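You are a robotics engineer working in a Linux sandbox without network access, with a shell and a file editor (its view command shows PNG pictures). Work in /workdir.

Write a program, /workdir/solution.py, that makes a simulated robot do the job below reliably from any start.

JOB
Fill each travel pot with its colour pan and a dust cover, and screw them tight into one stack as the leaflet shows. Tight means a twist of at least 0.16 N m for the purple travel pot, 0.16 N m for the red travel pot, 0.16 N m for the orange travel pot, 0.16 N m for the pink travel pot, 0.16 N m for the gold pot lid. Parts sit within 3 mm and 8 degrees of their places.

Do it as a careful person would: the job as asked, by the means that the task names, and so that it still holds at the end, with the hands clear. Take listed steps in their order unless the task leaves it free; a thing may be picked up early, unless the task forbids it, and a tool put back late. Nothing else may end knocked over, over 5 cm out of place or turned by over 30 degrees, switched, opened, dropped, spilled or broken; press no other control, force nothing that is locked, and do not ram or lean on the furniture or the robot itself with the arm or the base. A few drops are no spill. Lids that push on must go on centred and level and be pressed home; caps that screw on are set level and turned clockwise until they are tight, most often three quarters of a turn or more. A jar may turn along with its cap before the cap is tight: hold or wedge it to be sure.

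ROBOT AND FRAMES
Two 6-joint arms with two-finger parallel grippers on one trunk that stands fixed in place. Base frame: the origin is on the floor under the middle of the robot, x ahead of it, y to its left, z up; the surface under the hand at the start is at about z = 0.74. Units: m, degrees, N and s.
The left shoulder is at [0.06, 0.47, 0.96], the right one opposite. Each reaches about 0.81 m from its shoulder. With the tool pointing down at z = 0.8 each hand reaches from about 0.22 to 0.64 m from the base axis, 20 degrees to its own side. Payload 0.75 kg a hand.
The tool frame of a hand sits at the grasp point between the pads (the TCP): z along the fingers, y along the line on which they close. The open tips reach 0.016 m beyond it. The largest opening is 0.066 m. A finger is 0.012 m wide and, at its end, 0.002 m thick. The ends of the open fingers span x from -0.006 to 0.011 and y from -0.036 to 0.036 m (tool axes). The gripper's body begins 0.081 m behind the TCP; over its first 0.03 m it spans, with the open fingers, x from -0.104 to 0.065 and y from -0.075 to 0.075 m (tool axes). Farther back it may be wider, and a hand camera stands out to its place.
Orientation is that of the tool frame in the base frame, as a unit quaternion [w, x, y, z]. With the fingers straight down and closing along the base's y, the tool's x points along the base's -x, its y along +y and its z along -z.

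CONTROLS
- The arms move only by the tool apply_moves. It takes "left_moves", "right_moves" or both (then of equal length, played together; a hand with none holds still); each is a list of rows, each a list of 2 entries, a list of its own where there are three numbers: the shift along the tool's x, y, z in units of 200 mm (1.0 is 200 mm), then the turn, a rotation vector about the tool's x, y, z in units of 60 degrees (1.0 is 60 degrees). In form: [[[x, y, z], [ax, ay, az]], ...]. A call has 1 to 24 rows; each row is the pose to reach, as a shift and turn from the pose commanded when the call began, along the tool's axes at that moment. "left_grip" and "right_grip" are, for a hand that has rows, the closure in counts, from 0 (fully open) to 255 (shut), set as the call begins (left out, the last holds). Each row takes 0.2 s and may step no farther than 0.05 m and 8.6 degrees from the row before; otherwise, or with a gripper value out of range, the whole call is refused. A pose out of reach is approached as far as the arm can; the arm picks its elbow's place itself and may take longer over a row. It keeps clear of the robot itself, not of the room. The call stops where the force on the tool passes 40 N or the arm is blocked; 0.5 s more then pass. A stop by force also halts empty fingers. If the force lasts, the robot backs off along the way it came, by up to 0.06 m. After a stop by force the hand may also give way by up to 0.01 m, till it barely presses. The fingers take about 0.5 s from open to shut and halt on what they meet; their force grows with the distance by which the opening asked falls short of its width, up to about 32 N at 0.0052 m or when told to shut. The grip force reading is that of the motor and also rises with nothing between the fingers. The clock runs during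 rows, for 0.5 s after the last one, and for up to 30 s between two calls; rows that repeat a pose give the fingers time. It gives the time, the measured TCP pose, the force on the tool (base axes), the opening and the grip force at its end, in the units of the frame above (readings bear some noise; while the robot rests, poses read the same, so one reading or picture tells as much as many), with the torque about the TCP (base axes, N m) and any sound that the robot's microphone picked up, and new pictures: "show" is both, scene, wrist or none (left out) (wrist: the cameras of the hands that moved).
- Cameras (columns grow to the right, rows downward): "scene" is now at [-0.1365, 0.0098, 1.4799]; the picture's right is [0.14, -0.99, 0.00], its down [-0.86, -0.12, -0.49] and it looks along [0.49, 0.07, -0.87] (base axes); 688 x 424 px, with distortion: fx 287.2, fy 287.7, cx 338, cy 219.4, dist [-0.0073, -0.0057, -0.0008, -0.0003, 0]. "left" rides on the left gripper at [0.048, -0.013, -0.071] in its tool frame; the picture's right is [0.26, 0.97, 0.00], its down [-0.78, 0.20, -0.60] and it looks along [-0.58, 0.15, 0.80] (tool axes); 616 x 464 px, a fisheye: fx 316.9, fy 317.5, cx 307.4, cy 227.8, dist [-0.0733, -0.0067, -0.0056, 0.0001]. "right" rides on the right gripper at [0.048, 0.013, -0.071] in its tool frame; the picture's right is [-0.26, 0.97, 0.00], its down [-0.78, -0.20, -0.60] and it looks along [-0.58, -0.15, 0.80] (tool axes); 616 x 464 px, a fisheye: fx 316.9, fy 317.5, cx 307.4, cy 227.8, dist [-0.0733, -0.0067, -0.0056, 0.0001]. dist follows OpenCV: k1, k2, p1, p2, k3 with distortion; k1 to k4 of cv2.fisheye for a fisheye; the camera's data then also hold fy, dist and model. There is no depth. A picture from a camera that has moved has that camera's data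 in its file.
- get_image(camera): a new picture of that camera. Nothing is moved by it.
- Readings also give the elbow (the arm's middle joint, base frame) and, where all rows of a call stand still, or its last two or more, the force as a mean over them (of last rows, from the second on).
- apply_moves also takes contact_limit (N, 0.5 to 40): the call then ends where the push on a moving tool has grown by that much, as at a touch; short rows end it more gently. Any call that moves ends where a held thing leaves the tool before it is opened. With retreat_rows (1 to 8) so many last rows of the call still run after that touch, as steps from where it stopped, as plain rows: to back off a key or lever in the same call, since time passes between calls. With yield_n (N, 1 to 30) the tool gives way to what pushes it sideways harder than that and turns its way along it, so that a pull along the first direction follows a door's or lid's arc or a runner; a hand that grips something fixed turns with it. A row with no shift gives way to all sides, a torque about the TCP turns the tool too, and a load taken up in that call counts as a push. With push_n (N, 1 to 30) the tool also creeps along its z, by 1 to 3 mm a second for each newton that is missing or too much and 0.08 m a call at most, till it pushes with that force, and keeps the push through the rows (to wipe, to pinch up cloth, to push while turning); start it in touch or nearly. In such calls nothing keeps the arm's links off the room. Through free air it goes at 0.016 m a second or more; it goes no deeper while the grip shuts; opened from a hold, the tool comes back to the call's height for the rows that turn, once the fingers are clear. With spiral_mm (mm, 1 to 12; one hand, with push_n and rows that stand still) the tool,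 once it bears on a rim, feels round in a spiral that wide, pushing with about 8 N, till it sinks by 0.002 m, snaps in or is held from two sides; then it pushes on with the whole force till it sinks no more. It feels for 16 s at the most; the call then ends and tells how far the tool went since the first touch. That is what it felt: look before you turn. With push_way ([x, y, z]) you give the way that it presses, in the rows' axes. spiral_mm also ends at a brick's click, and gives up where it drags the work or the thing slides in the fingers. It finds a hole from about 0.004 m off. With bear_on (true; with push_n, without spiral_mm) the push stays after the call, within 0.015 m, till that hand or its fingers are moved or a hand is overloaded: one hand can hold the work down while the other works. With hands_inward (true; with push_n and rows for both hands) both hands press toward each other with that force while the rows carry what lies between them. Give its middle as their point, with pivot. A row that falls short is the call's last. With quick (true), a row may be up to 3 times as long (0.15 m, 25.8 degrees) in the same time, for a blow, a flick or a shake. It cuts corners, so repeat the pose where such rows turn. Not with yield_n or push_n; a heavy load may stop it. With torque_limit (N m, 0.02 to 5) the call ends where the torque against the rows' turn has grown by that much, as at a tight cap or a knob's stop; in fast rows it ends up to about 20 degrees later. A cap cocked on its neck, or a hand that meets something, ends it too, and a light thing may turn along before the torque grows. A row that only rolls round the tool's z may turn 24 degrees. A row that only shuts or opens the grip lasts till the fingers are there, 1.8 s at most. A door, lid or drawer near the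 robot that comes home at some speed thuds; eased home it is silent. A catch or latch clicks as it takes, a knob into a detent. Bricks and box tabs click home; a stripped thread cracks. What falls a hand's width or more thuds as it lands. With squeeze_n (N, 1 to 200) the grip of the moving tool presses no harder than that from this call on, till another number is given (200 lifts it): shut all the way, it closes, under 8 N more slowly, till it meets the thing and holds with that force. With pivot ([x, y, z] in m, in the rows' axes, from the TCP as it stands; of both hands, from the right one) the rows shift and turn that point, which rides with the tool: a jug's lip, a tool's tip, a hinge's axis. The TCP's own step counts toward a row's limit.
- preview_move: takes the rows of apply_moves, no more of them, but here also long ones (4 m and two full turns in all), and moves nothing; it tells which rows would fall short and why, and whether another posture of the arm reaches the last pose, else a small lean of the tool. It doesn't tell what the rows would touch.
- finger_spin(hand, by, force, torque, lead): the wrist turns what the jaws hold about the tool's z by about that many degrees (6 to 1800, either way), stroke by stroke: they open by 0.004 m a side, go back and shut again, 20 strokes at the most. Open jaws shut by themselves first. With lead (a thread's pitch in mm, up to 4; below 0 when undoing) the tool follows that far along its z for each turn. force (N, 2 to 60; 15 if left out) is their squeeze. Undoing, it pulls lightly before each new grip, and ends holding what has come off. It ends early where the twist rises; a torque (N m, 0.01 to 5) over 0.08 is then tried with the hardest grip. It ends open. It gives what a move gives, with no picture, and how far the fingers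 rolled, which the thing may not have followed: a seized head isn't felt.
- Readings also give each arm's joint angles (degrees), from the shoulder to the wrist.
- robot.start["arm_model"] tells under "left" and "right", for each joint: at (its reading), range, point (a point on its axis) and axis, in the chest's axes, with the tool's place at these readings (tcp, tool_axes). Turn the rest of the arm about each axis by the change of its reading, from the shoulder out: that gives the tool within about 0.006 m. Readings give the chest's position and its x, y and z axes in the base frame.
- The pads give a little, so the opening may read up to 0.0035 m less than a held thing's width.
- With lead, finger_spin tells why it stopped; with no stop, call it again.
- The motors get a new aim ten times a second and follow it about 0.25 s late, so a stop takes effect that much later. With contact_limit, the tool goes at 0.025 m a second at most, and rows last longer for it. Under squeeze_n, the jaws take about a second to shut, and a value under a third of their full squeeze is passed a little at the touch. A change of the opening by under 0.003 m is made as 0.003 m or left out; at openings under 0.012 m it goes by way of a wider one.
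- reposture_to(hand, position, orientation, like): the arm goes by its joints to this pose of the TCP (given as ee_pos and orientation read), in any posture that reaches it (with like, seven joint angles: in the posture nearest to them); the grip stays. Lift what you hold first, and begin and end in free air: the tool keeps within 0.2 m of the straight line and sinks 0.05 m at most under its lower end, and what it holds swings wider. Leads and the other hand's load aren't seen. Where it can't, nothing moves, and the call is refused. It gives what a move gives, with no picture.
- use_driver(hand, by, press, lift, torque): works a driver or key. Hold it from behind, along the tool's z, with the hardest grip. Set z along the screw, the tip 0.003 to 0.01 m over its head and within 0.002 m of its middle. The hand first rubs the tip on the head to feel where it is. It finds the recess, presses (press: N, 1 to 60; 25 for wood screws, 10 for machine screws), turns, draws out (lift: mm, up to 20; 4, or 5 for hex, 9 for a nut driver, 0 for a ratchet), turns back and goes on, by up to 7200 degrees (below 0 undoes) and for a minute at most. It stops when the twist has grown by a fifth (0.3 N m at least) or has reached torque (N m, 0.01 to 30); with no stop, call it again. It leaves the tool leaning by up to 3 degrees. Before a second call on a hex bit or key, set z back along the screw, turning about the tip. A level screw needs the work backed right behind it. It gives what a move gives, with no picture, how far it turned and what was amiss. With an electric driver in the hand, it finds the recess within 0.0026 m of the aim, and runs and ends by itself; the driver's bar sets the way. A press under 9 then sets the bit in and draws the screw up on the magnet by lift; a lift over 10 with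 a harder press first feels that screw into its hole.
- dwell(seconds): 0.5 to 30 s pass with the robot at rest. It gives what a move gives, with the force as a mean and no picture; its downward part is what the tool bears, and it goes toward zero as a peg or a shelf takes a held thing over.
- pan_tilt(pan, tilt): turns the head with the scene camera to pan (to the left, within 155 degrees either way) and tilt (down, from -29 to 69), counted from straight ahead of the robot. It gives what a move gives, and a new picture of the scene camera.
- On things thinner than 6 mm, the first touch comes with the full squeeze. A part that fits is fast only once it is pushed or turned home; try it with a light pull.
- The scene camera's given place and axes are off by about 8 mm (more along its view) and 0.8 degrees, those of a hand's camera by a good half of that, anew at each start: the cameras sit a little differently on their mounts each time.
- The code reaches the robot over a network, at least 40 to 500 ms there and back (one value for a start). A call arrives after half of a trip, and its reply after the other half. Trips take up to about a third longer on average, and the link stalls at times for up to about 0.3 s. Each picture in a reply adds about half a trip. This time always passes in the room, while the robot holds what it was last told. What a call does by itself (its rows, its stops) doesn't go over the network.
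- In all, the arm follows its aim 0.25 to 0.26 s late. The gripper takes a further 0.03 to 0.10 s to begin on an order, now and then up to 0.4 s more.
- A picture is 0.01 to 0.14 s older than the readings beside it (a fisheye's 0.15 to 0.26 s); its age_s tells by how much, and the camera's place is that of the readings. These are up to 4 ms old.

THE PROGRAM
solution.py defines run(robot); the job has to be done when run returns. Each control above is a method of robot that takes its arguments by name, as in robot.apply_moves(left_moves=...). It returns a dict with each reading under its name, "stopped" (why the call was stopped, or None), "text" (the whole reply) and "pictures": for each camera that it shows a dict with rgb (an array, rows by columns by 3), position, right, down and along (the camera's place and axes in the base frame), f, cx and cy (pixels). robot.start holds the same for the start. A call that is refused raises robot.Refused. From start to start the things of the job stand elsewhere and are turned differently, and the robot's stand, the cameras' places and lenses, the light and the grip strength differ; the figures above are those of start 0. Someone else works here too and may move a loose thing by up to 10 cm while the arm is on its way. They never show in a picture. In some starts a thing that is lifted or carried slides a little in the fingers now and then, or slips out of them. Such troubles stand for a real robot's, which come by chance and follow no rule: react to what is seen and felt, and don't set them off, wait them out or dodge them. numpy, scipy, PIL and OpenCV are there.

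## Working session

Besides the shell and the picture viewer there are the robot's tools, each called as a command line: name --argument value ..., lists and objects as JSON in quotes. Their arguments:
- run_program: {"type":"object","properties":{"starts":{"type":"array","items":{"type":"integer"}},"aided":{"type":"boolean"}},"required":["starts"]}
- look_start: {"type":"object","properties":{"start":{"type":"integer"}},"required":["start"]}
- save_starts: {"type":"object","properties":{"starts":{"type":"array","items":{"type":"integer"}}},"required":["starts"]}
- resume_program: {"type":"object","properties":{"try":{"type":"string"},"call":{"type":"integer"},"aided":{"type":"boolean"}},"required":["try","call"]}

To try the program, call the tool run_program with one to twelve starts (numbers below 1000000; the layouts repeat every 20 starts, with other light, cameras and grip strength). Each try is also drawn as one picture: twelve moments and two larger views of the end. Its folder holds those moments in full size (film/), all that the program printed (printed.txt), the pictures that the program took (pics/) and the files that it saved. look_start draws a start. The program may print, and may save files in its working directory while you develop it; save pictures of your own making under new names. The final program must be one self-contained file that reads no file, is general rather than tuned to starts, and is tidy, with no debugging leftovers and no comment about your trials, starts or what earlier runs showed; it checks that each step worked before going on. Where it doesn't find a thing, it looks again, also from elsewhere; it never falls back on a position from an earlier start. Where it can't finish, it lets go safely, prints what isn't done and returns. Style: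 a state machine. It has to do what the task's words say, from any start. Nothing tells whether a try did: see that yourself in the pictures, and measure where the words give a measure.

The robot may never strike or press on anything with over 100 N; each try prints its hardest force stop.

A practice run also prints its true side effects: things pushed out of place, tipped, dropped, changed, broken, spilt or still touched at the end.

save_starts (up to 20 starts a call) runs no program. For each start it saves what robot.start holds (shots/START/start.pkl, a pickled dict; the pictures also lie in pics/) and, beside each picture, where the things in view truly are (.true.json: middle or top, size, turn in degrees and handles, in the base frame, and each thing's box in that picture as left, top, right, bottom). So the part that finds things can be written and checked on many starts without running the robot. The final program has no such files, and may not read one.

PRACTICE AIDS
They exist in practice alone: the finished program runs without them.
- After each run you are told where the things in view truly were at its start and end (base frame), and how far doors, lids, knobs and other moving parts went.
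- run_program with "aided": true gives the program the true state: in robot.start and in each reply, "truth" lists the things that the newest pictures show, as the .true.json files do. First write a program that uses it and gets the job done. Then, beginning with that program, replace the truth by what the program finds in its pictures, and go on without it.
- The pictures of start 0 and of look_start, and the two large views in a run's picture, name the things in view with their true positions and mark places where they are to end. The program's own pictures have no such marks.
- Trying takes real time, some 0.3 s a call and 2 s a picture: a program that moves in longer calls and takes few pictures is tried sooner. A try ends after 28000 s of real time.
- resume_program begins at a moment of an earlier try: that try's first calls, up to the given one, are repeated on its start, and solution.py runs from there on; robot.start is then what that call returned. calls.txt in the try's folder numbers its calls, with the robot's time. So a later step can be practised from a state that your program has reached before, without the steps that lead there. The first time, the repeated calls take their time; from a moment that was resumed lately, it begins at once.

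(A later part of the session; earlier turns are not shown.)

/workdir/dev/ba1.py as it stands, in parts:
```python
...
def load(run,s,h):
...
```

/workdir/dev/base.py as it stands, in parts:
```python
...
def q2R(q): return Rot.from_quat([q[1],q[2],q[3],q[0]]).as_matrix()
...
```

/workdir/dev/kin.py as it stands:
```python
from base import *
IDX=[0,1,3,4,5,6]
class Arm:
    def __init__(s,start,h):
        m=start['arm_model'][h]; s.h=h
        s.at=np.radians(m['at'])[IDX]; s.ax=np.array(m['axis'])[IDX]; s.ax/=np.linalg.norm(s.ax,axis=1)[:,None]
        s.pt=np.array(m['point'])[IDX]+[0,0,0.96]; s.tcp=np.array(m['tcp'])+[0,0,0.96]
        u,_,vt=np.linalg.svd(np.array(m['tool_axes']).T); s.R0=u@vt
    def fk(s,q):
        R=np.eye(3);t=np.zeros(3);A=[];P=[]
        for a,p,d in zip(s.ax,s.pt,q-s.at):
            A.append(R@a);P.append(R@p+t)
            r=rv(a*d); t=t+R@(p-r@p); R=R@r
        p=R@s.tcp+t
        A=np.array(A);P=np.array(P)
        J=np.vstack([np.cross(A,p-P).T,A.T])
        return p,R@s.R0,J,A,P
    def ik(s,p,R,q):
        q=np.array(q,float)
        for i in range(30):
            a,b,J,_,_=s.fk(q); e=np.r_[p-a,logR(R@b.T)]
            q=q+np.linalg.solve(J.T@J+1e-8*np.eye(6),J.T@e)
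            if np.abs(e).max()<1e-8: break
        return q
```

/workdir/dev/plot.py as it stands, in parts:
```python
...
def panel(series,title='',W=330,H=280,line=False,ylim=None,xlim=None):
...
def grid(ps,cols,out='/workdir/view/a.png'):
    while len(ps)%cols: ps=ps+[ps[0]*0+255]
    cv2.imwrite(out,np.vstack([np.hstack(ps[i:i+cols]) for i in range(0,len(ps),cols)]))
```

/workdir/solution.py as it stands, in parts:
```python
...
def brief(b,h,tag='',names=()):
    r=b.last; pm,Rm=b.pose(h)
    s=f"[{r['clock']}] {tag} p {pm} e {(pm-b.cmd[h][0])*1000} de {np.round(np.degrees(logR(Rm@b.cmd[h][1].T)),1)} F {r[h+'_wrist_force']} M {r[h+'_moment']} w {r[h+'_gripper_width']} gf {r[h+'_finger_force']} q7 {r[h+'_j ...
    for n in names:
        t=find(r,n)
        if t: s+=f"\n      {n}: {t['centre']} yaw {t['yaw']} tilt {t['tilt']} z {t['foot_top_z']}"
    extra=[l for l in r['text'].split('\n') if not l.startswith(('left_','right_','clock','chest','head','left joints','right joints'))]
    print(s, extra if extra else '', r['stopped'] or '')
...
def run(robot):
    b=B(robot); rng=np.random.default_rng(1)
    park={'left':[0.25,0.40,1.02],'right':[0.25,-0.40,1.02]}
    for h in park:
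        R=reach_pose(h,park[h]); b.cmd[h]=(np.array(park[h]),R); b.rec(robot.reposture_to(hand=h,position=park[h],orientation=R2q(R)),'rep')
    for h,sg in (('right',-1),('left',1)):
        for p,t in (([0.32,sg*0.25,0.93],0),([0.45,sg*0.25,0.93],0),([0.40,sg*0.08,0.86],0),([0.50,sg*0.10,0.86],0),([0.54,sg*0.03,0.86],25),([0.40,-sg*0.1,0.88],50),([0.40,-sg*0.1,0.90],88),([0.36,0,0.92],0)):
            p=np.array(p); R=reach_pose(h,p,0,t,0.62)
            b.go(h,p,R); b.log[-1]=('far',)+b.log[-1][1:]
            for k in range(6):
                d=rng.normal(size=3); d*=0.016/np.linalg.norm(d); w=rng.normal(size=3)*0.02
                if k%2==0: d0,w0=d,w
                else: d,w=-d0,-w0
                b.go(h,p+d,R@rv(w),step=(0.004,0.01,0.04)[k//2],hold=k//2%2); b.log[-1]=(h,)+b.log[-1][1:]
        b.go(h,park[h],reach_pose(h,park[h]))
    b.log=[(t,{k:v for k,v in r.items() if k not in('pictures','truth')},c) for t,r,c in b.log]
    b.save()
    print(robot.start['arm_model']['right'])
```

```bash
cd /workdir; python3 - <<'EOF'
import pickle,numpy as np
for s in (1,2,3,4):
    L=pickle.load(open(f'runs/011_start{s}/log.pkl','rb'))
    for i,(t,r,c) in enumerate(L):
        if r['stopped']:
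            h='right' if 'right hand' in r['stopped'] else 'left'
            print(s,i,t,r['clock'],h,'from',L[i-1][1][h+'_ee_pos'],L[i-1][1][h+'_joint angles'],'at',r[h+'_ee_pos'],r[h+'_joint angles'],r[h+'_wrist_force'])
EOF
```

```text
1 58 go 85.0 right from [0.3724, 0.0885, 0.8713] [60.7, 38.1, 0.0, 89.5, -2.1, -6.0, 5.6] at [0.3553, -0.044, 0.7671] [51.4, 44.6, 0.0, 119.4, -12.9, -51.7, 21.9] [-1.3, -1.4, 3.2]
1 115 go 171.2 left from [0.4039, -0.0434, 0.8949] [56.5, 32.0, 0.0, 94.1, 25.6, -2.6, -27.1] at [0.3618, 0.1135, 0.7657] [43.4, 43.3, 0.0, 129.6, -17.3, -61.5, 20.4] [-9.6, 9.2, 7.6]
2 94 far 161.3 right from [0.3923, 0.1131, 0.8725] [60.7, 43.0, 0.0, 78.7, 130.3, -1.7, -127.3] at [0.3919, 0.1135, 0.8732] [60.7, 43.0, 0.0, 78.7, 130.5, -1.7, -127.7] [0.3, -0.2, -0.7]
2 101 left 173.4 left from [0.525, 0.0367, 0.857] [42.9, 43.6, 0.0, 68.1, 0.4, 36.0, 0.3] at [0.5234, 0.0366, 0.8603] [43.1, 43.8, 0.0, 66.3, -0.3, 39.0, 1.2] [6.6, -6.7, 0.5]
3 58 go 98.0 right from [0.3873, 0.0897, 0.8593] [59.5, 40.8, 0.0, 86.3, -7.2, -4.4, 9.7] at [0.3697, -0.0336, 0.7772] [50.7, 43.8, 0.0, 116.2, -14.2, -48.2, 21.1] [-2.1, -2.6, 3.4]
3 115 go 196.2 left from [0.4064, -0.0453, 0.8988] [56.4, 32.0, 0.0, 93.6, 20.0, -2.7, -22.4] at [0.373, 0.1196, 0.7608] [41.9, 44.2, 0.0, 128.6, -17.2, -61.0, 19.1] [-1.9, 0.8, -0.1]
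4 115 go 171.2 left from [0.403, -0.0441, 0.8999] [56.5, 31.5, 0.0, 94.2, 15.7, -2.4, -17.9] at [0.3668, 0.1094, 0.7741] [44.2, 40.4, 0.0, 129.2, -15.7, -56.0, 24.1] [-1.9, 3.2, 1.9]
```

View /workdir/runs/011_start3/film.png

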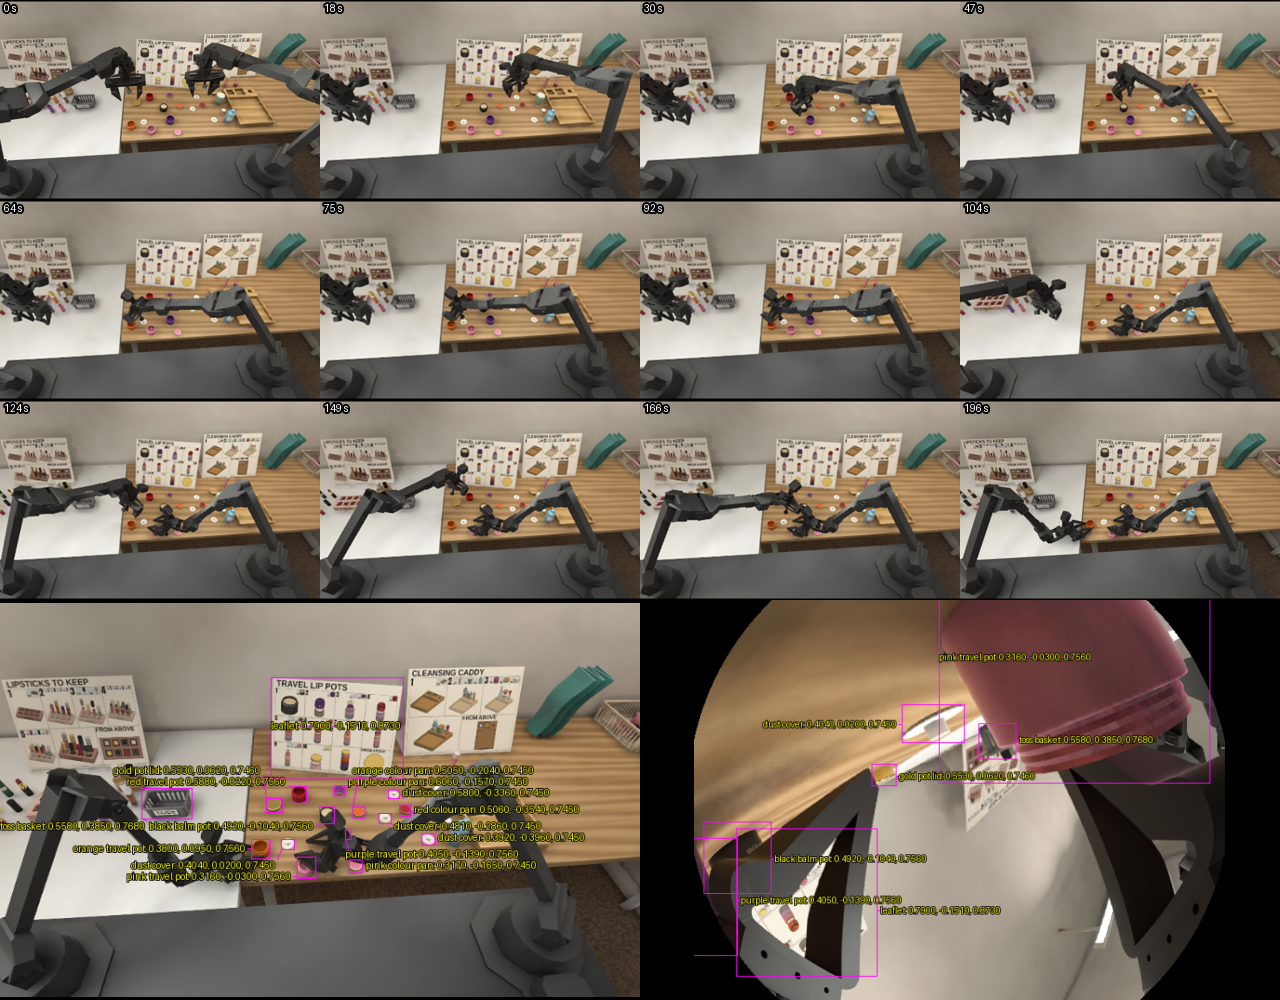

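```bash
cd /workdir; python3 - <<'EOF'
import pickle,numpy as np
L=pickle.load(open(f'runs/011_start3/log.pkl','rb'))
for i in range(44,59):
    t,r,c=L[i]
    ex=[l for l in r['text'].split('\n') if not l.startswith(('left_','right_','clock','chest','head','taken','right joints allow'))]
    print(i,t,r['clock'],r['right_joint angles'],np.round(c['right'][0],3),r['right_ee_pos'],str(ex)[:330])
EOF
```

```text
44 far 75.4 [58.0, 42.4, 0.0, 79.4, 38.6, 4.4, -39.2] [0.4 0.1 0.9] [0.4042, 0.0984, 0.8688] ["right hand out of reach, approached as far as the arm can: row 2 (row 2: the arm can't take that pose from this posture; short by 0.001 m and 4.0 degrees)"]
45 right 77.3 [58.9, 40.1, 0.0, 84.1, 54.3, 1.6, -53.4] [0.388 0.094 0.891] [0.3917, 0.0893, 0.8683] []
46 right 80.0 [57.5, 42.8, 0.0, 74.9, 24.4, 7.2, -25.9] [0.412 0.106 0.909] [0.4151, 0.1075, 0.8872] []
47 right 81.6 [58.6, 39.3, 0.0, 83.0, 32.6, 2.9, -34.6] [0.387 0.092 0.904] [0.3954, 0.091, 0.8801] []
48 right 83.5 [57.4, 43.2, 0.0, 77.5, 44.8, 5.3, -43.5] [0.413 0.108 0.896] [0.411, 0.1024, 0.8724] []
49 right 84.5 [56.2, 41.4, 0.0, 77.5, 34.8, 10.3, -36.4] [0.405 0.09  0.911] [0.4119, 0.0927, 0.8797] []
50 right 85.6 [60.3, 41.5, 0.0, 81.2, 40.2, -1.1, -38.9] [0.395 0.11  0.889] [0.3919, 0.107, 0.8777] []
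51 far 86.6 [60.2, 41.5, 0.0, 81.2, 41.5, -1.3, -39.7] [ 0.36 -0.    0.92] [0.3934, 0.1061, 0.8775] ["right hand out of reach, approached as far as the arm can: row 1 (row 1: the arm can't take that pose from this posture; short by 0.008 m and 7.0 degrees)"]
52 right 88.4 [58.9, 41.2, 0.0, 85.7, -9.8, -4.2, 11.3] [ 0.364 -0.012  0.93 ] [0.3944, 0.0878, 0.8585] []
53 right 90.7 [59.6, 41.6, 0.0, 81.3, 1.8, -0.5, -0.4] [0.356 0.012 0.91 ] [0.3957, 0.1033, 0.8744] ["right hand out of reach, approached as far as the arm can: row 7 (row 7: the arm can't take that pose from this posture; short by 0.006 m and 1.0 degrees)"]
54 right 91.9 [59.7, 41.7, 0.0, 81.2, 7.5, -0.8, -6.3] [ 0.36  -0.016  0.92 ] [0.3956, 0.1042, 0.8752] ["right hand out of reach, approached as far as the arm can: row 1 (row 1: the arm can't take that pose from this posture; short by 0.006 m and 0.0 degrees)"]
55 right 93.1 [59.8, 41.7, 0.0, 80.8, 9.1, -0.7, -6.7] [0.36  0.016 0.92 ] [0.3957, 0.1062, 0.8779] ["right hand out of reach, approached as far as the arm can: row 2 (row 2: the arm can't take that pose from this posture; short by 0.007 m and 1.0 degrees)"]
56 right 94.2 [59.0, 44.5, 0.0, 77.6, 7.6, 1.4, -7.5] [ 0.367 -0.     0.906] [0.4066, 0.1076, 0.8626] []
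57 right 95.2 [59.5, 40.8, 0.0, 86.3, -7.2, -4.4, 9.7] [0.353 0.    0.934] [0.3873, 0.0897, 0.8593] []
58 go 98.0 [50.7, 43.8, 0.0, 116.2, -14.2, -48.2, 21.1] [ 0.25 -0.4   1.02] [0.3697, -0.0336, 0.7772] ['stops so far: 1, the hardest at 42 N', 'stopped in row 10 (right hand): the force on the tool passed its limit at 42 N (the readings are from after the stop); the commanded pose is now the measured one']
```

```bash
cd /workdir; cat > dev/lag.py <<'EOF'
import sys; sys.path.insert(0,'dev')
from kin import *
from plot import *
import glob
def chain(h):
    sg=1 if h=='right' else -1; y=-0.47*sg
    A=Arm.__new__(Arm);A.at=np.zeros(6);A.ax=np.array([[0,0,sg],[0,1,0],[0,1,0],[0,0,sg],[0,1,0],[0,0,sg]],float)
    A.pt=np.array([[0.06,y,0.912],[0.06,y,0.96],[0.11955,y,1.26],[0.11955,y,1.46],[0.11955,y,1.56],[0.11955,y,1.6648]]);A.tcp=np.array([0.11955,y,1.7597]);A.R0=np.eye(3); return A
D=[]
for s in (1,2,3,4):
    L=pickle.load(open(f'runs/011_start{s}/log.pkl','rb')); bad=set()
    for i,(t,r,c) in enumerate(L):
        for h in('left','right'):
            if h+' hand out of reach' in r['text'] or (r['stopped'] and h in r['stopped']): bad.add(h)
        if t in('left','right') and t not in bad:
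            h=t;A=chain(h)
            def Q(r): return A.ik(np.array(r[h+'_ee_pos']),q2R(r[h+'_orientation']),np.radians(r[h+'_joint angles'])[IDX])
            q=Q(r);q0=Q(L[i-1][1]);qc=A.ik(*c[h],q); p,R,J,ax,P=A.fk(q)
            def arm(j,c): return np.cross(c-P[j],[0,0,-1])@ax[j]
            g=[1.4*arm(1,(P[1]+P[2])/2)+1.0*arm(1,(P[2]+P[4])/2)+1.1*arm(1,p-0.125*R[:,2]),1.0*arm(2,(P[2]+P[4])/2)+1.1*arm(2,p-0.125*R[:,2]),1.1*arm(4,p-0.125*R[:,2])]
            D.append((s,h=='left',*np.degrees(q-q0),*np.degrees(qc-q),*g,np.linalg.norm(P[4]-P[1])))
D=np.array(D);ps=[]
for j,x in ((0,17),(1,14),(2,15),(3,17),(4,16),(5,17)):
    m=abs(D[:,2+j])>0.25
    ps.append(panel([(D[m&(D[:,0]==s)&(D[:,1]==l),x],D[m&(D[:,0]==s)&(D[:,1]==l),8+j]) for s in (1,2,3,4) for l in (0,1)],f'j{j}',W=480,H=400))
    sg=np.sign(D[m,2+j]);X=np.c_[np.ones(m.sum()),D[m,x],sg,sg*D[m,x]];co=np.linalg.lstsq(X,D[m,8+j],rcond=None)[0];print(j,co,(D[m,8+j]-X@co).std())
grid(ps,3)
EOF
python3 dev/lag.py
```

```text
0 [ 0.2164 -0.1186  0.2449 -0.1979] 0.7102794208467749
1 [ 0.0413 -1.1757  0.1579  0.6897] 0.3311861060289865
2 [-0.882   0.9679  0.7009 -0.4702] 0.46260798212620674
3 [-0.1225  0.1655  0.3106 -0.2012] 0.5247302506565269
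4 [-0.0466 -1.6874  0.2552 -1.0251] 0.3259281876473123
5 [-0.0328 -0.0909 -0.0527  0.4327] 0.565035941312321
```

View /workdir/view/a.png

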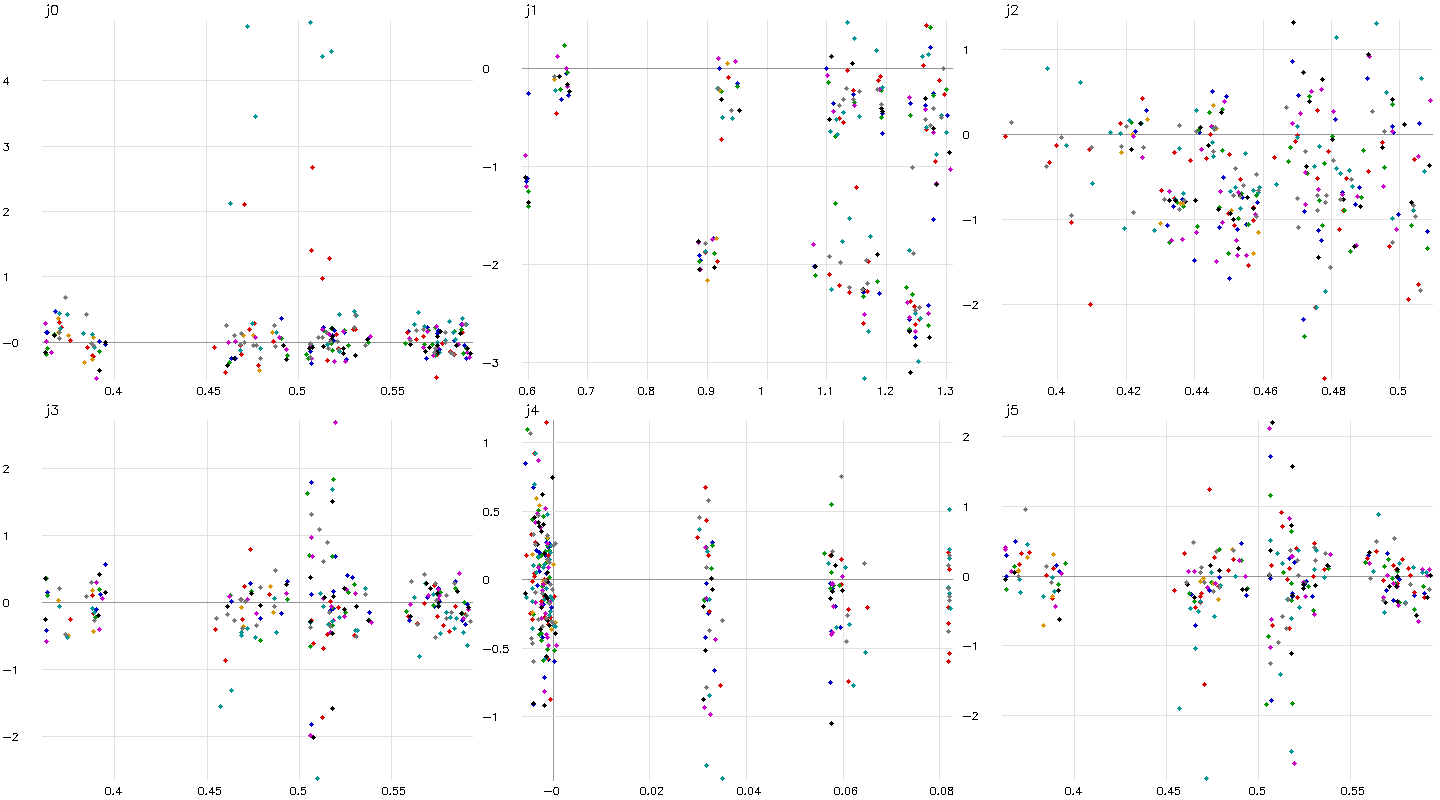

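```bash
cd /workdir; cat >> dev/lag.py <<'EOF'
np.set_printoptions(precision=2,suppress=True,linewidth=200,floatmode='fixed',sign=' ')
d=D[(D[:,0]==4)&(D[:,1]==0)]
for i,x in enumerate(d[:30]): print(i%6,x[2:8],x[8:14],'%.2f'%x[14])
EOF
python3 dev/lag.py | tail -30
```

```text
0 [ 0.37  2.47 -4.13  1.48  2.01  0.14] [-0.01 -0.24 -0.78  0.14  0.35 -0.00] 0.67
1 [-0.38 -4.11  8.00 -2.91 -5.01 -0.20] [-0.17 -1.11 -0.17 -0.26 -0.34  0.05] 0.60
2 [ 1.79  0.03 -0.06  0.29  0.34  1.65] [-0.16  0.05 -0.94  0.36  0.05 -0.05] 0.60
3 [-2.65  2.81 -7.14  1.46  4.30 -2.33] [-0.44 -0.09 -0.79  0.42 -0.02 -0.62] 0.65
4 [ 0.83 -2.66  5.96  0.09 -2.48  0.67] [ 0.11 -1.37  0.12  0.12 -0.20  0.05] 0.60
5 [ 0.21  3.89 -5.83 -0.75  1.10  0.29] [-0.05 -0.17 -0.78 -0.20 -0.14 -0.21] 0.67
0 [-1.45 -0.84  2.63  0.23 -1.74 -1.99] [-0.25 -2.05  0.26 -0.07 -0.56 -0.31] 0.89
1 [ 2.48  4.66 -8.20  0.23  4.93  4.06] [-0.05 -0.43 -0.75 -0.05  0.25 -0.19] 0.95
2 [-0.62 -0.01 -0.57  0.48  0.32 -2.39] [-0.26 -0.75 -0.88  0.27  0.39 -0.19] 0.95
3 [-0.85 -4.58  9.87 -1.63 -6.17  0.73] [-0.35 -1.77 -0.14 -0.07 -0.12 -0.13] 0.88
4 [-0.03  2.89 -3.84  2.15  1.02 -1.84] [ 0.02 -0.32 -0.88  0.13  0.19  0.15] 0.92
5 [ 0.16 -1.42 -1.43 -2.48  3.71  2.23] [ 0.14 -2.03 -0.71 -0.05  0.42  0.08] 0.91
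0 [ 2.02  0.07 -0.49 -1.00  0.00  0.71] [-0.10 -0.35 -0.93 -0.11  0.21 -0.13] 1.10
1 [-4.17  0.41  0.00  1.85 -0.10 -1.51] [-0.18  0.11 -1.09  0.21  0.37 -0.17] 1.11
2 [ 1.61  3.41 -5.05 -0.60  2.01  0.69] [ 0.04  0.05 -1.34 -0.27  0.40  0.15] 1.14
3 [ 0.72 -5.43  9.05 -0.33 -3.22 -0.20] [-0.07 -2.02  0.08  0.06 -0.37 -0.11] 1.08
4 [ 0.02  2.69 -1.83 -0.45 -1.78  1.84] [-0.10 -0.52 -0.78  0.09 -0.30 -0.27] 1.10
5 [-0.50 -0.02 -4.61  0.97  6.45 -2.99] [-0.21 -1.39 -1.00 -0.07  0.45 -0.13] 1.12
0 [-0.47  5.24 -9.02 -0.18  3.97  0.28] [-0.18 -1.18  0.65 -0.12 -0.92  0.00] 1.28
1 [ 1.60 -5.86 12.07  0.15 -4.55 -0.02] [ 0.16 -3.10  1.32  0.07 -0.90 -0.03] 1.24
2 [ -1.50   5.93 -11.06  -0.80   6.22  -1.60] [-0.10 -0.62 -0.37 -0.08 -0.10 -0.30] 1.28
3 [ 1.41 -6.94 11.98  1.34 -9.28  3.38] [ 0.09 -2.68  0.39 -0.00 -0.39  0.09] 1.24
4 [ 0.44  0.10 -0.13  0.17  0.47 -1.54] [-0.06 -0.17 -1.14  0.16  0.75 -0.36] 1.24
5 [-2.41  3.60 -8.43 -1.62  6.14 -0.00] [ 0.13 -0.31 -1.45 -0.17  0.62 -0.20] 1.26
0 [-1.47 -0.07 -0.94  0.25  0.10 -2.66] [-0.17 -1.35  0.12 -0.06 -0.53 -0.01] 1.28
1 [ 2.60 -1.04  2.53 -0.46 -1.06  5.35] [-0.08 -2.74  0.41  0.20 -0.52 -0.15] 1.27
2 [-0.68  0.15  1.12 -0.27 -0.98 -1.92] [-0.15 -1.44 -0.15  0.27 -0.19 -0.38] 1.27
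3 [-1.21 -0.18 -3.35  0.76  2.18 -1.15] [-0.14 -1.70 -0.81  0.14  0.01 -0.15] 1.28
4 [ 1.38 -2.37  7.74 -0.62 -4.12  1.38] [-0.04 -2.83  0.95 -0.21 -0.87  0.33] 1.25
5 [ -1.71   6.19 -15.20   0.84   7.60  -1.77] [-0.05 -0.86 -0.36  0.16 -0.07 -0.56] 1.30
```

```bash
cd /workdir; cat > dev/lag2.py <<'EOF'
import sys; sys.path.insert(0,'dev')
from kin import *
from plot import *
exec(open('dev/lag.py').read().split('D=[]')[0])
L=pickle.load(open('runs/007_start1/log.pkl','rb')); h='right'; A=chain(h)
def Q(r): return A.ik(np.array(r[h+'_ee_pos']),q2R(r[h+'_orientation']),np.radians(r[h+'_joint angles'])[IDX])
ps=[]
for name,js in (('z',(1,2,4)),('rad',(1,2,4)),('tan',(0,3,5))):
    X=[(np.degrees(Q(r)),np.degrees(A.ik(*c[h],Q(r)))) for t,r,c in L if t==name]; X=np.array(X); n=len(X)//2
    for j in js: ps.append(panel([(x[:,1,j]-x[0,1,j],x[:,1,j]-x[:,0,j]) for x in (X[:n],X[n:])],f'{name} j{j} lag vs cmd',W=480,H=300,line=True))
grid(ps,3)
EOF
python3 dev/lag2.py
```

```text
(no output)
```

View /workdir/view/a.png

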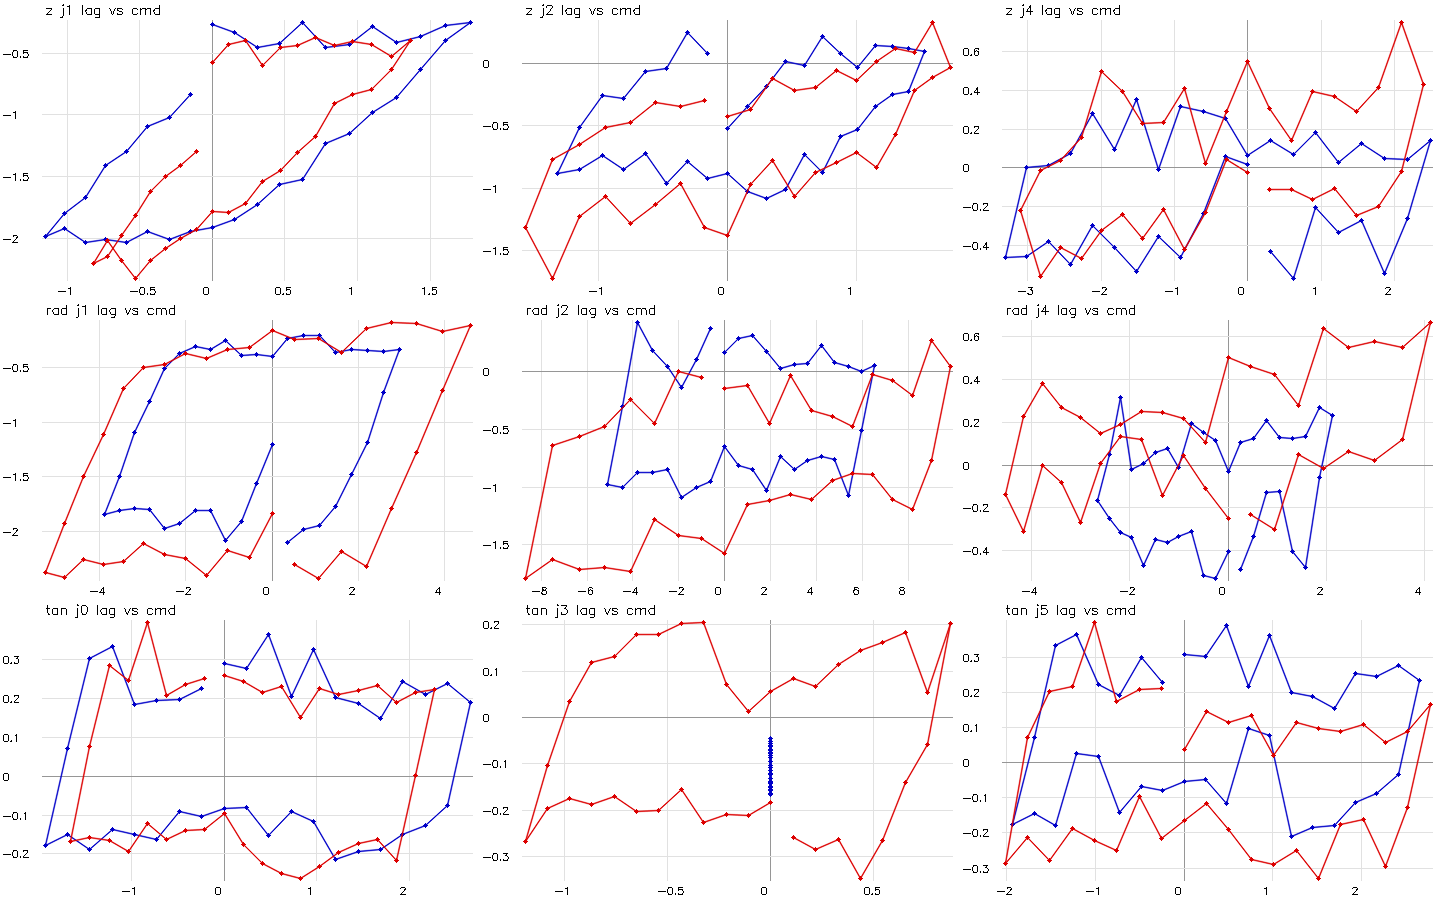

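```bash
cd /workdir; cat > dev/lag3.py <<'EOF'
import sys; sys.path.insert(0,'dev')
from kin import *
exec(open('dev/lag.py').read().split('D=[]')[0])
L=pickle.load(open('runs/007_start1/log.pkl','rb')); h='right'; A=chain(h)
def Q(r): return A.ik(np.array(r[h+'_ee_pos']),q2R(r[h+'_orientation']),np.radians(r[h+'_joint angles'])[IDX])
np.set_printoptions(precision=2,suppress=True,linewidth=200,floatmode='fixed',sign=' ')
X=[(r,c) for t,r,c in L if t=='z'][:30]
for r,c in X: print(np.array(r[h+'_ee_pos'])*1000,np.degrees(Q(r))[[0,1,2,4]],np.array(r[h+'_joint angles'])[[0,1,3,5]],np.degrees(A.ik(*c[h],Q(r)))[[1,2,4]],r[h+'_elbow'])
EOF
python3 dev/lag3.py
```

```text
[ 378.00 -122.50  873.30] [ 47.55  29.26  84.24  67.27] [ 47.60  29.30  84.20  67.30] [ 28.99  83.72  67.29] [0.194, -0.323, 1.1928]
[ 378.60 -121.70  871.60] [ 47.54  29.48  84.22  66.92] [ 47.60  29.50  84.20  67.00] [ 29.15  83.87  66.98] [0.195, -0.323, 1.1921]
[ 378.30 -121.90  869.40] [ 47.56  29.75  84.21  66.91] [ 47.60  29.80  84.20  67.00] [ 29.30  84.02  66.68] [0.1949, -0.3219, 1.191]
[ 378.60 -121.70  868.60] [ 47.55  29.88  84.15  66.84] [ 47.60  29.90  84.20  66.90] [ 29.46  84.17  66.37] [0.1959, -0.3221, 1.1902]
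[ 378.90 -121.30  867.90] [ 47.55  29.86  84.32  66.43] [ 47.60  29.90  84.30  66.50] [ 29.62  84.31  66.07] [0.1959, -0.3221, 1.1902]
[ 379.20 -121.10  865.30] [ 47.56  30.23  84.23  66.30] [ 47.60  30.20  84.30  66.30] [ 29.77  84.46  65.77] [0.197, -0.3211, 1.1891]
[ 379.10 -121.50  862.80] [ 47.54  30.37  84.52  65.88] [ 47.50  30.30  84.60  65.80] [ 29.94  84.59  65.47] [0.1971, -0.32, 1.189]
[ 379.00 -121.40  861.50] [ 47.53  30.38  84.76  65.47] [ 47.50  30.40  84.80  65.50] [ 30.10  84.73  65.17] [0.1971, -0.32, 1.189]
[ 379.00 -121.30  859.30] [ 47.56  30.68  84.72  65.37] [ 47.50  30.60  84.80  65.30] [ 30.26  84.87  64.87] [0.198, -0.319, 1.1881]
[ 379.30 -121.00  857.60] [ 47.54  30.80  84.86  64.96] [ 47.50  30.80  84.80  65.00] [ 30.43  85.00  64.57] [0.1979, -0.3188, 1.1869]
[ 379.10 -121.10  856.30] [ 47.55  30.87  85.01  64.74] [ 47.50  30.90  85.00  64.70] [ 30.60  85.12  64.28] [0.1979, -0.3188, 1.1869]
[ 379.20 -121.30  854.40] [ 47.52  31.02  85.15  64.45] [ 47.50  31.00  85.20  64.40] [ 30.77  85.25  63.98] [0.1989, -0.3177, 1.1861]
[ 378.90 -121.70  853.70] [ 47.51  31.00  85.34  64.28] [ 47.50  31.10  85.20  64.40] [ 30.60  85.12  64.28] [0.1989, -0.3177, 1.1861]
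[ 378.20 -121.80  853.60] [ 47.57  31.06  85.25  64.56] [ 47.50  31.10  85.20  64.60] [ 30.43  85.00  64.57] [0.1989, -0.3177, 1.1861]
[ 377.70 -122.30  853.30] [ 47.58  31.12  85.21  64.80] [ 47.50  31.10  85.20  64.90] [ 30.26  84.87  64.87] [0.1989, -0.3177, 1.1861]
[ 377.30 -122.70  853.40] [ 47.57  31.08  85.26  64.89] [ 47.50  31.10  85.20  65.10] [ 30.10  84.73  65.17] [0.1989, -0.3177, 1.1861]
[ 376.60 -123.70  853.80] [ 47.58  31.09  85.18  65.38] [ 47.50  31.10  85.20  65.30] [ 29.94  84.59  65.47] [0.1989, -0.3177, 1.1861]
[ 376.10 -124.40  853.80] [ 47.55  31.00  85.33  65.42] [ 47.50  31.10  85.20  65.60] [ 29.77  84.46  65.77] [0.1989, -0.3177, 1.1861]
[ 375.30 -124.90  854.10] [ 47.59  31.13  85.04  66.08] [ 47.50  31.10  85.20  66.00] [ 29.62  84.31  66.07] [0.1989, -0.3177, 1.1861]
[ 375.00 -125.30  854.40] [ 47.58  31.02  85.18  66.06] [ 47.50  31.00  85.10  66.20] [ 29.46  84.17  66.37] [0.1989, -0.3177, 1.1861]
[ 374.60 -125.90  854.80] [ 47.57  31.02  85.10  66.39] [ 47.50  31.00  85.10  66.50] [ 29.30  84.02  66.68] [0.1989, -0.3177, 1.1861]
[ 374.80 -126.00  856.00] [ 47.53  31.00  84.90  66.73] [ 47.50  31.00  84.90  66.80] [ 29.15  83.87  66.98] [0.1989, -0.3177, 1.1861]
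[ 374.70 -125.70  858.20] [ 47.54  30.90  84.60  67.22] [ 47.50  30.80  84.70  67.20] [ 28.99  83.72  67.29] [0.198, -0.3192, 1.187]
[ 374.80 -125.70  859.70] [ 47.53  30.79  84.48  67.45] [ 47.50  30.80  84.40  67.50] [ 28.84  83.56  67.59] [0.198, -0.3192, 1.187]
[ 375.10 -125.30  861.80] [ 47.54  30.70  84.19  67.83] [ 47.50  30.70  84.30  67.80] [ 28.69  83.41  67.90] [0.1979, -0.3189, 1.188]
[ 374.80 -125.60  863.50] [ 47.54  30.49  84.21  68.03] [ 47.50  30.50  84.20  68.00] [ 28.55  83.24  68.21] [0.197, -0.32, 1.1881]
[ 375.30 -125.00  865.90] [ 47.54  30.43  83.80  68.49] [ 47.50  30.40  83.90  68.50] [ 28.40  83.08  68.52] [0.197, -0.3199, 1.1889]
[ 375.30 -125.30  867.50] [ 47.52  30.26  83.76  68.70] [ 47.50  30.20  83.80  68.70] [ 28.26  82.91  68.83] [0.197, -0.3208, 1.189]
[ 375.50 -125.00  869.80] [ 47.53  30.14  83.49  69.09] [ 47.50  30.10  83.50  69.10] [ 28.12  82.74  69.14] [0.1959, -0.3209, 1.1899]
[ 375.20 -125.20  872.20] [ 47.54  29.89  83.42  69.41] [ 47.50  29.90  83.40  69.40] [ 27.98  82.57  69.45] [0.1959, -0.322, 1.1899]
```

```bash
mkdir -p /workdir/src; cd /workdir; cat > src/a_arm.py <<'EOF'
import cv2
import numpy as np

DEG = np.pi / 180
UP = np.array([0.0, 0.0, 1.0])
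DOWNWARD = np.diag([-1.0, 1.0, -1.0])
JOINTS = [0, 1, 3, 4, 5, 6]


def rot(vector):
    return cv2.Rodrigues(np.asarray(vector, float))[0]


def rotvec(matrix):
    v = 0.5 * np.array([matrix[2, 1] - matrix[1, 2], matrix[0, 2] - matrix[2, 0], matrix[1, 0] - matrix[0, 1]])
    s, c = np.linalg.norm(v), 0.5 * (np.trace(matrix) - 1)
    if c < -0.99:
        return cv2.Rodrigues(matrix)[0].ravel()
    return v if s < 1e-9 else v * np.arctan2(s, c) / s


def from_quaternion(q):
    v = np.asarray(q[1:], float)
    s = np.linalg.norm(v)
    return rot(v * 2 * np.arctan2(s, q[0]) / max(s, 1e-12))


def to_quaternion(matrix):
    v = rotvec(matrix)
    angle = np.linalg.norm(v)
    return [float(np.cos(angle / 2))] + (v * np.sin(angle / 2) / max(angle, 1e-12)).tolist()


def nearest_rotation(matrix):
    u, _, vt = np.linalg.svd(matrix)
    return u @ vt


def cross(a, b):
    return a[..., [1, 2, 0]] * b[..., [2, 0, 1]] - a[..., [2, 0, 1]] * b[..., [1, 2, 0]]


class Trouble(Exception):
    pass


class Hand:
    """One arm. A stance is [x, y, z, swing, tilt]: the true place of the TCP, the turn about the vertical
    counted from the line out of the shoulder, and the outward lean about the closing axis, in degrees."""

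    def __init__(self, robot, name):
        self.robot, self.name = robot, name
        start = robot.start
        model = start["arm_model"][name]
        chest = np.array(start["chest position"])
        self.zero = np.array(model["at"])[JOINTS] * DEG
        self.limits = np.array(model["range"])[JOINTS] * DEG
        axes = np.array(model["axis"])[JOINTS]
        self.axes = axes / np.linalg.norm(axes, axis=1, keepdims=True)
        self.points = np.array(model["point"])[JOINTS] + chest
        self.tcp = np.array(model["tcp"]) + chest
        self.tool = nearest_rotation(np.array(model["tool_axes"]).T)
        self.shoulder = self.points[1]
        self.side = np.sign(self.shoulder[1])
        self.error = np.zeros(15)
        self.play = np.zeros((6, 2))
        self.play_cov = np.tile(np.diag([0.15, 0.06]) ** 2 * DEG ** 2, (6, 1, 1))
        self.read(start)
        self.aim = self.q + self.band(self.q)[0] / 2
        self.trace = []

    def chain(self, q):
        turn, shift = np.eye(3), np.zeros(3)
        axes, points = np.empty((6, 3)), np.empty((6, 3))
        for j, angle in enumerate(q - self.zero):
            axes[j], points[j] = turn @ self.axes[j], turn @ self.points[j] + shift
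            turn = turn @ rot(self.axes[j] * angle)
            shift = points[j] - turn @ self.points[j]
        return turn @ self.tcp + shift, turn @ self.tool, axes, points

    def solve(self, position, turn, q):
        for _ in range(25):
            p, r, axes, points = self.chain(q)
            miss = np.r_[position - p, 0.2 * rotvec(turn @ r.T)]
            if np.abs(miss).max() < 2e-6:
                return q
            jac = np.hstack([cross(axes, p - points), 0.2 * axes]).T
            step = np.linalg.solve(jac.T @ jac + 1e-7 * np.eye(6), jac.T @ miss)
            q = q + step * min(1.0, 0.35 / np.abs(step).max())
        raise Trouble("out of reach")

    def read(self, reply):
        """Fuses the joint and pose readings, which bear independent noise."""
        self.reply = reply
        q = np.array(reply[self.name + "_joint angles"])[JOINTS] * DEG
        p, r, axes, points = self.chain(q)
        seen = from_quaternion(reply[self.name + "_orientation"])
        miss = np.r_[(reply[self.name + "_ee_pos"] - p) / 2e-4, rotvec(seen @ r.T) / 2e-3]
        jac = np.hstack([cross(axes, p - points) / 2e-4, axes / 2e-3]).T
        self.q = q + np.linalg.solve(jac.T @ jac + np.eye(6) / 6e-4 ** 2, jac.T @ miss)
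        self.width = reply[self.name + "_gripper_width"]

    def pose(self, q=None):
        p, r, _, _ = self.chain((self.q if q is None else q) + self.error[:6])
        return p + self.error[6:9], r

    def bearing(self, place):
        return np.arctan2(place[1] - self.shoulder[1], place[0] - self.shoulder[0])

    def attitude(self, stance):
        return rot(UP * (self.bearing(stance) + stance[3] * DEG)) @ rot([0, -stance[4] * DEG, 0]) @ DOWNWARD

    def stance(self):
        p, r = self.pose()
        swing = (np.arctan2(-r[0, 1], r[1, 1]) - self.bearing(p)) / DEG
        expected = self.side * self.q[5] / DEG
        swing = expected + (swing - expected + 180) % 360 - 180
        return np.r_[p, swing, np.arctan2(-r[2, 0], -r[2, 2]) / DEG]

    def joints(self, stance, near):
        q = self.solve(stance[:3] - self.error[6:9], self.attitude(stance), near + self.error[:6]) - self.error[:6]
        if (q < self.limits[:, 0] + 2 * DEG).any() or (q > self.limits[:, 1] - 2 * DEG).any():
            raise Trouble("a joint is at its end")
        return q

    def band(self, q):
        """Middle and half width of the dead band of each joint (aim minus angle); both grow with its load."""
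        p, r, axes, points = self.chain(q)
        masses = np.array([1.4, 1.0, 1.1])
        centres = np.array([(points[1] + points[2]) / 2, (points[2] + points[4]) / 2, p - 0.125 * r[:, 2]])
        load = [masses[k:] @ cross(centres[k:] - points[j], -UP) @ axes[j] for k, j in enumerate((1, 2, 4))]
        middle = np.array([0, -1.12 * load[0], -0.9 * load[1], 0, -1.0 * load[2], 0])
        half = np.array([0.18, 0.12 + 0.72 * abs(load[0]), abs(load[1]), 0.17, 0.26, 0.18])
        return middle * DEG + self.play[:, 0], half * DEG + self.play[:, 1]

    def learn_play(self, miss, way):
        for j in range(6):
            self.play_cov[j] += np.diag([0.03, 0.004]) ** 2 * DEG ** 2
            if way[j] and abs(miss[j]) < 1.0 * DEG:
                row = np.array([1.0, way[j]])
                gain = self.play_cov[j] @ row / (row @ self.play_cov[j] @ row + (0.05 * DEG) ** 2)
                self.play[j] += gain * miss[j]
                self.play_cov[j] -= np.outer(gain, row @ self.play_cov[j])

    def send(self, aims, **options):
        """Plays joint aims as rows, in as many calls as they need."""
        poses = [self.chain(self.aim)[:2]]
        steps = []
        for aim in aims:
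            (p0, r0), (p1, r1) = poses[-1], self.chain(aim)[:2]
            count = int(max(np.linalg.norm(p1 - p0) / 0.045, np.linalg.norm(rotvec(r0.T @ r1)) / (8.0 * DEG))) + 1
            last = steps[-1] if steps else self.aim
            for k in range(1, count + 1):
                steps.append(last + (aim - last) * k / count)
                poses.append(self.chain(steps[-1])[:2])
        show = options.pop("show", None)
        calls = -(-len(steps) // 24)
        for batch in np.array_split(np.arange(len(steps)), calls):
            p0, r0 = poses[batch[0]]
            rows = [[(r0.T @ (p - p0) / 0.2).tolist(), (rotvec(r0.T @ r) / (60 * DEG)).tolist()]
                    for p, r in poses[batch[0] + 1:batch[-1] + 2]]
            if show and batch[-1] == len(steps) - 1:
                options["show"] = show
            reply = self.robot.apply_moves(**{self.name + "_moves": rows}, **options)
            self.read(reply)
            self.aim = steps[batch[-1]]
            if reply["stopped"] or "out of reach" in reply["text"]:
                self.aim = self.q.copy()
                self.play_cov[:, 0, 0] += (0.2 * DEG) ** 2
                raise Trouble(reply["stopped"] or "out of reach")
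        return reply

    def follow(self, path, hold=2, **options):
        """Leads each joint by its dead band along a joint path, then leaves it in the middle of the band."""
        aims, at, way, aim = [], self.q.copy(), np.zeros(6), self.aim
        for q in path:
            middle, half = self.band(q)
            moves = np.abs(q - at) > 0.025 * DEG
            way = np.where(moves, np.sign(q - at), way)
            at = np.where(moves, q, at)
            aim = at + middle + way * half
            aims.append(aim)
        begin = self.q
        reply = self.send(aims + [aim] * hold + [at + middle], **options)
        self.trace.append((at - begin, at - self.q, way))
        self.learn_play(at - self.q, way * (np.abs(self.q - begin) > 0.05 * DEG))
        return reply

    def line(self, begin, end, speed, q):
        """Joint path along a straight line of stances that starts and ends gently."""
        span = end - begin
        length = max(np.linalg.norm(span[:3]), (abs(span[3]) + abs(span[4])) * speed / 28)
        count = int(np.ceil(max(length / speed / 0.2 * 1.4, 16 * np.sqrt(length), 1)))
        path = []
        for t in np.arange(1, count + 1) / count:
            q = self.joints(begin + span * t * t * (3 - 2 * t), q)
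            path.append(q)
        return path

    def go(self, *stances, speed=0.15, **options):
        path, here = [], self.stance()
        for stance in stances:
            path += self.line(here, np.asarray(stance, float), speed, path[-1] if path else self.q)
            here = np.asarray(stance, float)
        return self.follow(path, **options)

    def settle(self, stance, tolerance=3e-4, tries=4):
        for _ in range(tries):
            if np.linalg.norm(self.pose()[0] - stance[:3]) < tolerance:
                return
            self.go(stance)

    def swing_to(self, stance):
        """A free move by the joints, which also makes the commanded pose known exactly."""
        stance = np.asarray(stance, float)
        p, r = stance[:3] - self.error[6:9], self.attitude(stance)
        reach = np.linalg.norm(p - 0.2 * r[:, 2] - self.shoulder)
        bend = 130 - 60 * np.clip((reach - 0.33) / 0.25, 0, 1)
        lean = -20 + 60 * np.clip((reach - 0.33) / 0.25, 0, 1)
        guess = np.array([-self.side * self.bearing(p) / DEG, lean, bend, 0, 180 - stance[4] - lean - bend - 25 * (stance[4] > 60),
                          self.side * stance[3]]) * DEG
        q = self.joints(stance, guess)
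        aim = q + self.band(q)[0]
        p, r, _, _ = self.chain(aim)
        like = np.insert(aim / DEG, 2, 0.0).tolist()
        reply = self.robot.reposture_to(hand=self.name, position=p.tolist(), orientation=to_quaternion(r), like=like)
        self.read(reply)
        self.aim = aim
        if reply["stopped"]:
            self.aim = self.q.copy()
            raise Trouble(reply["stopped"])
EOF
cat > dev/e9.py <<'EOF'
import pickle,time
np.set_printoptions(precision=2,suppress=True,linewidth=200,floatmode='fixed',sign=' ')
def run(robot):
    rng=np.random.default_rng(1); H=[Hand(robot,n) for n in('left','right')]; log=[]
    for h in H: h.swing_to([0.25,0.4*h.side,1.02,0,0])
    for h in H:
        sg=h.side
        for s in ([0.32,sg*0.25,0.90,0,0],[0.45,sg*0.2,0.88,60,0],[0.40,sg*0.08,0.86,-90,0],[0.50,sg*0.12,0.86,0,0],[0.56,sg*0.03,0.86,0,28],[0.38,sg*0.04,0.90,20,0]):
            s=np.array(s,float)
            def rec(tag,s): log.append((tag,h.name,h.pose()[0]-s[:3],h.stance()[3:]-s[3:],h.trace[-1],h.play.copy(),h.reply['clock']))
            h.go(s); rec('far',s)
            h.go(s); rec('fix1',s)
            h.go(s); rec('fix2',s)
            for k in range(2):
                t=s+np.r_[rng.normal(size=2)*0.003,-0.02,0,0]; h.go(t,speed=0.03); rec('down',t)
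                t=t+np.r_[rng.normal(size=2)*0.0007,-0.004,0,0]; h.go(t,speed=0.03); rec('step',t)
                t=t+np.r_[rng.normal(size=2)*0.0003,-0.003,0,0]; h.go(t,speed=0.03); rec('step2',t)
                h.go(t); rec('fix3',t)
                p=h.pose()[0]; h.read(robot.dwell(seconds=3)); rec('creep',np.r_[p,t[3:]])
                h.go(s,speed=0.05); rec('up',s)
        h.go([0.25,0.4*h.side,1.02,0,0])
    pickle.dump(log,open('log.pkl','wb'))
EOF
cat src/a_arm.py dev/e9.py > solution.py
cat > dev/a9.py <<'EOF'
import pickle,sys,glob,numpy as np
np.set_printoptions(precision=2,suppress=True,linewidth=200,floatmode='fixed',sign=' ')
L=[x for f in glob.glob(f'runs/{sys.argv[1]}_*/log.pkl') for x in pickle.load(open(f,'rb'))]
for tag in dict.fromkeys(x[0] for x in L):
    E=np.array([x[2] for x in L if x[0]==tag])*1000; Q=np.degrees([x[4][1] for x in L if x[0]==tag]); W=np.array([x[4][2] for x in L if x[0]==tag])
    print('%6s'%tag,'mean',E.mean(0),'rms',np.sqrt((E**2).mean(0)),'max',abs(E).max(0),'| joint short',(Q*W).mean(0),'rms',Q.std(0))
for f in glob.glob(f'runs/{sys.argv[1]}_*/log.pkl'):
    l=pickle.load(open(f,'rb')); print(np.degrees(l[len(l)//2-1][5]).T.ravel(),l[-1][6]); print(np.degrees(l[-1][5]).T.ravel())
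EOF
python3 -c "
import pickle;print(pickle.load(open('shots/0/start.pkl','rb')).keys())"
```

```text
dict_keys(['stopped', 'text', 'clock', 'left_ee_pos', 'left_orientation', 'left_wrist_force', 'left_moment', 'left_gripper_width', 'left_finger_force', 'left_joint angles', 'left_elbow', 'right_ee_pos', 'right_orientation', 'right_wrist_force', 'right_moment', 'right_gripper_width', 'right_finger_force', 'right_joint angles', 'right_elbow', 'chest position', 'chest axes', 'head pan, tilt', 'pictures', 'arm_model'])
```

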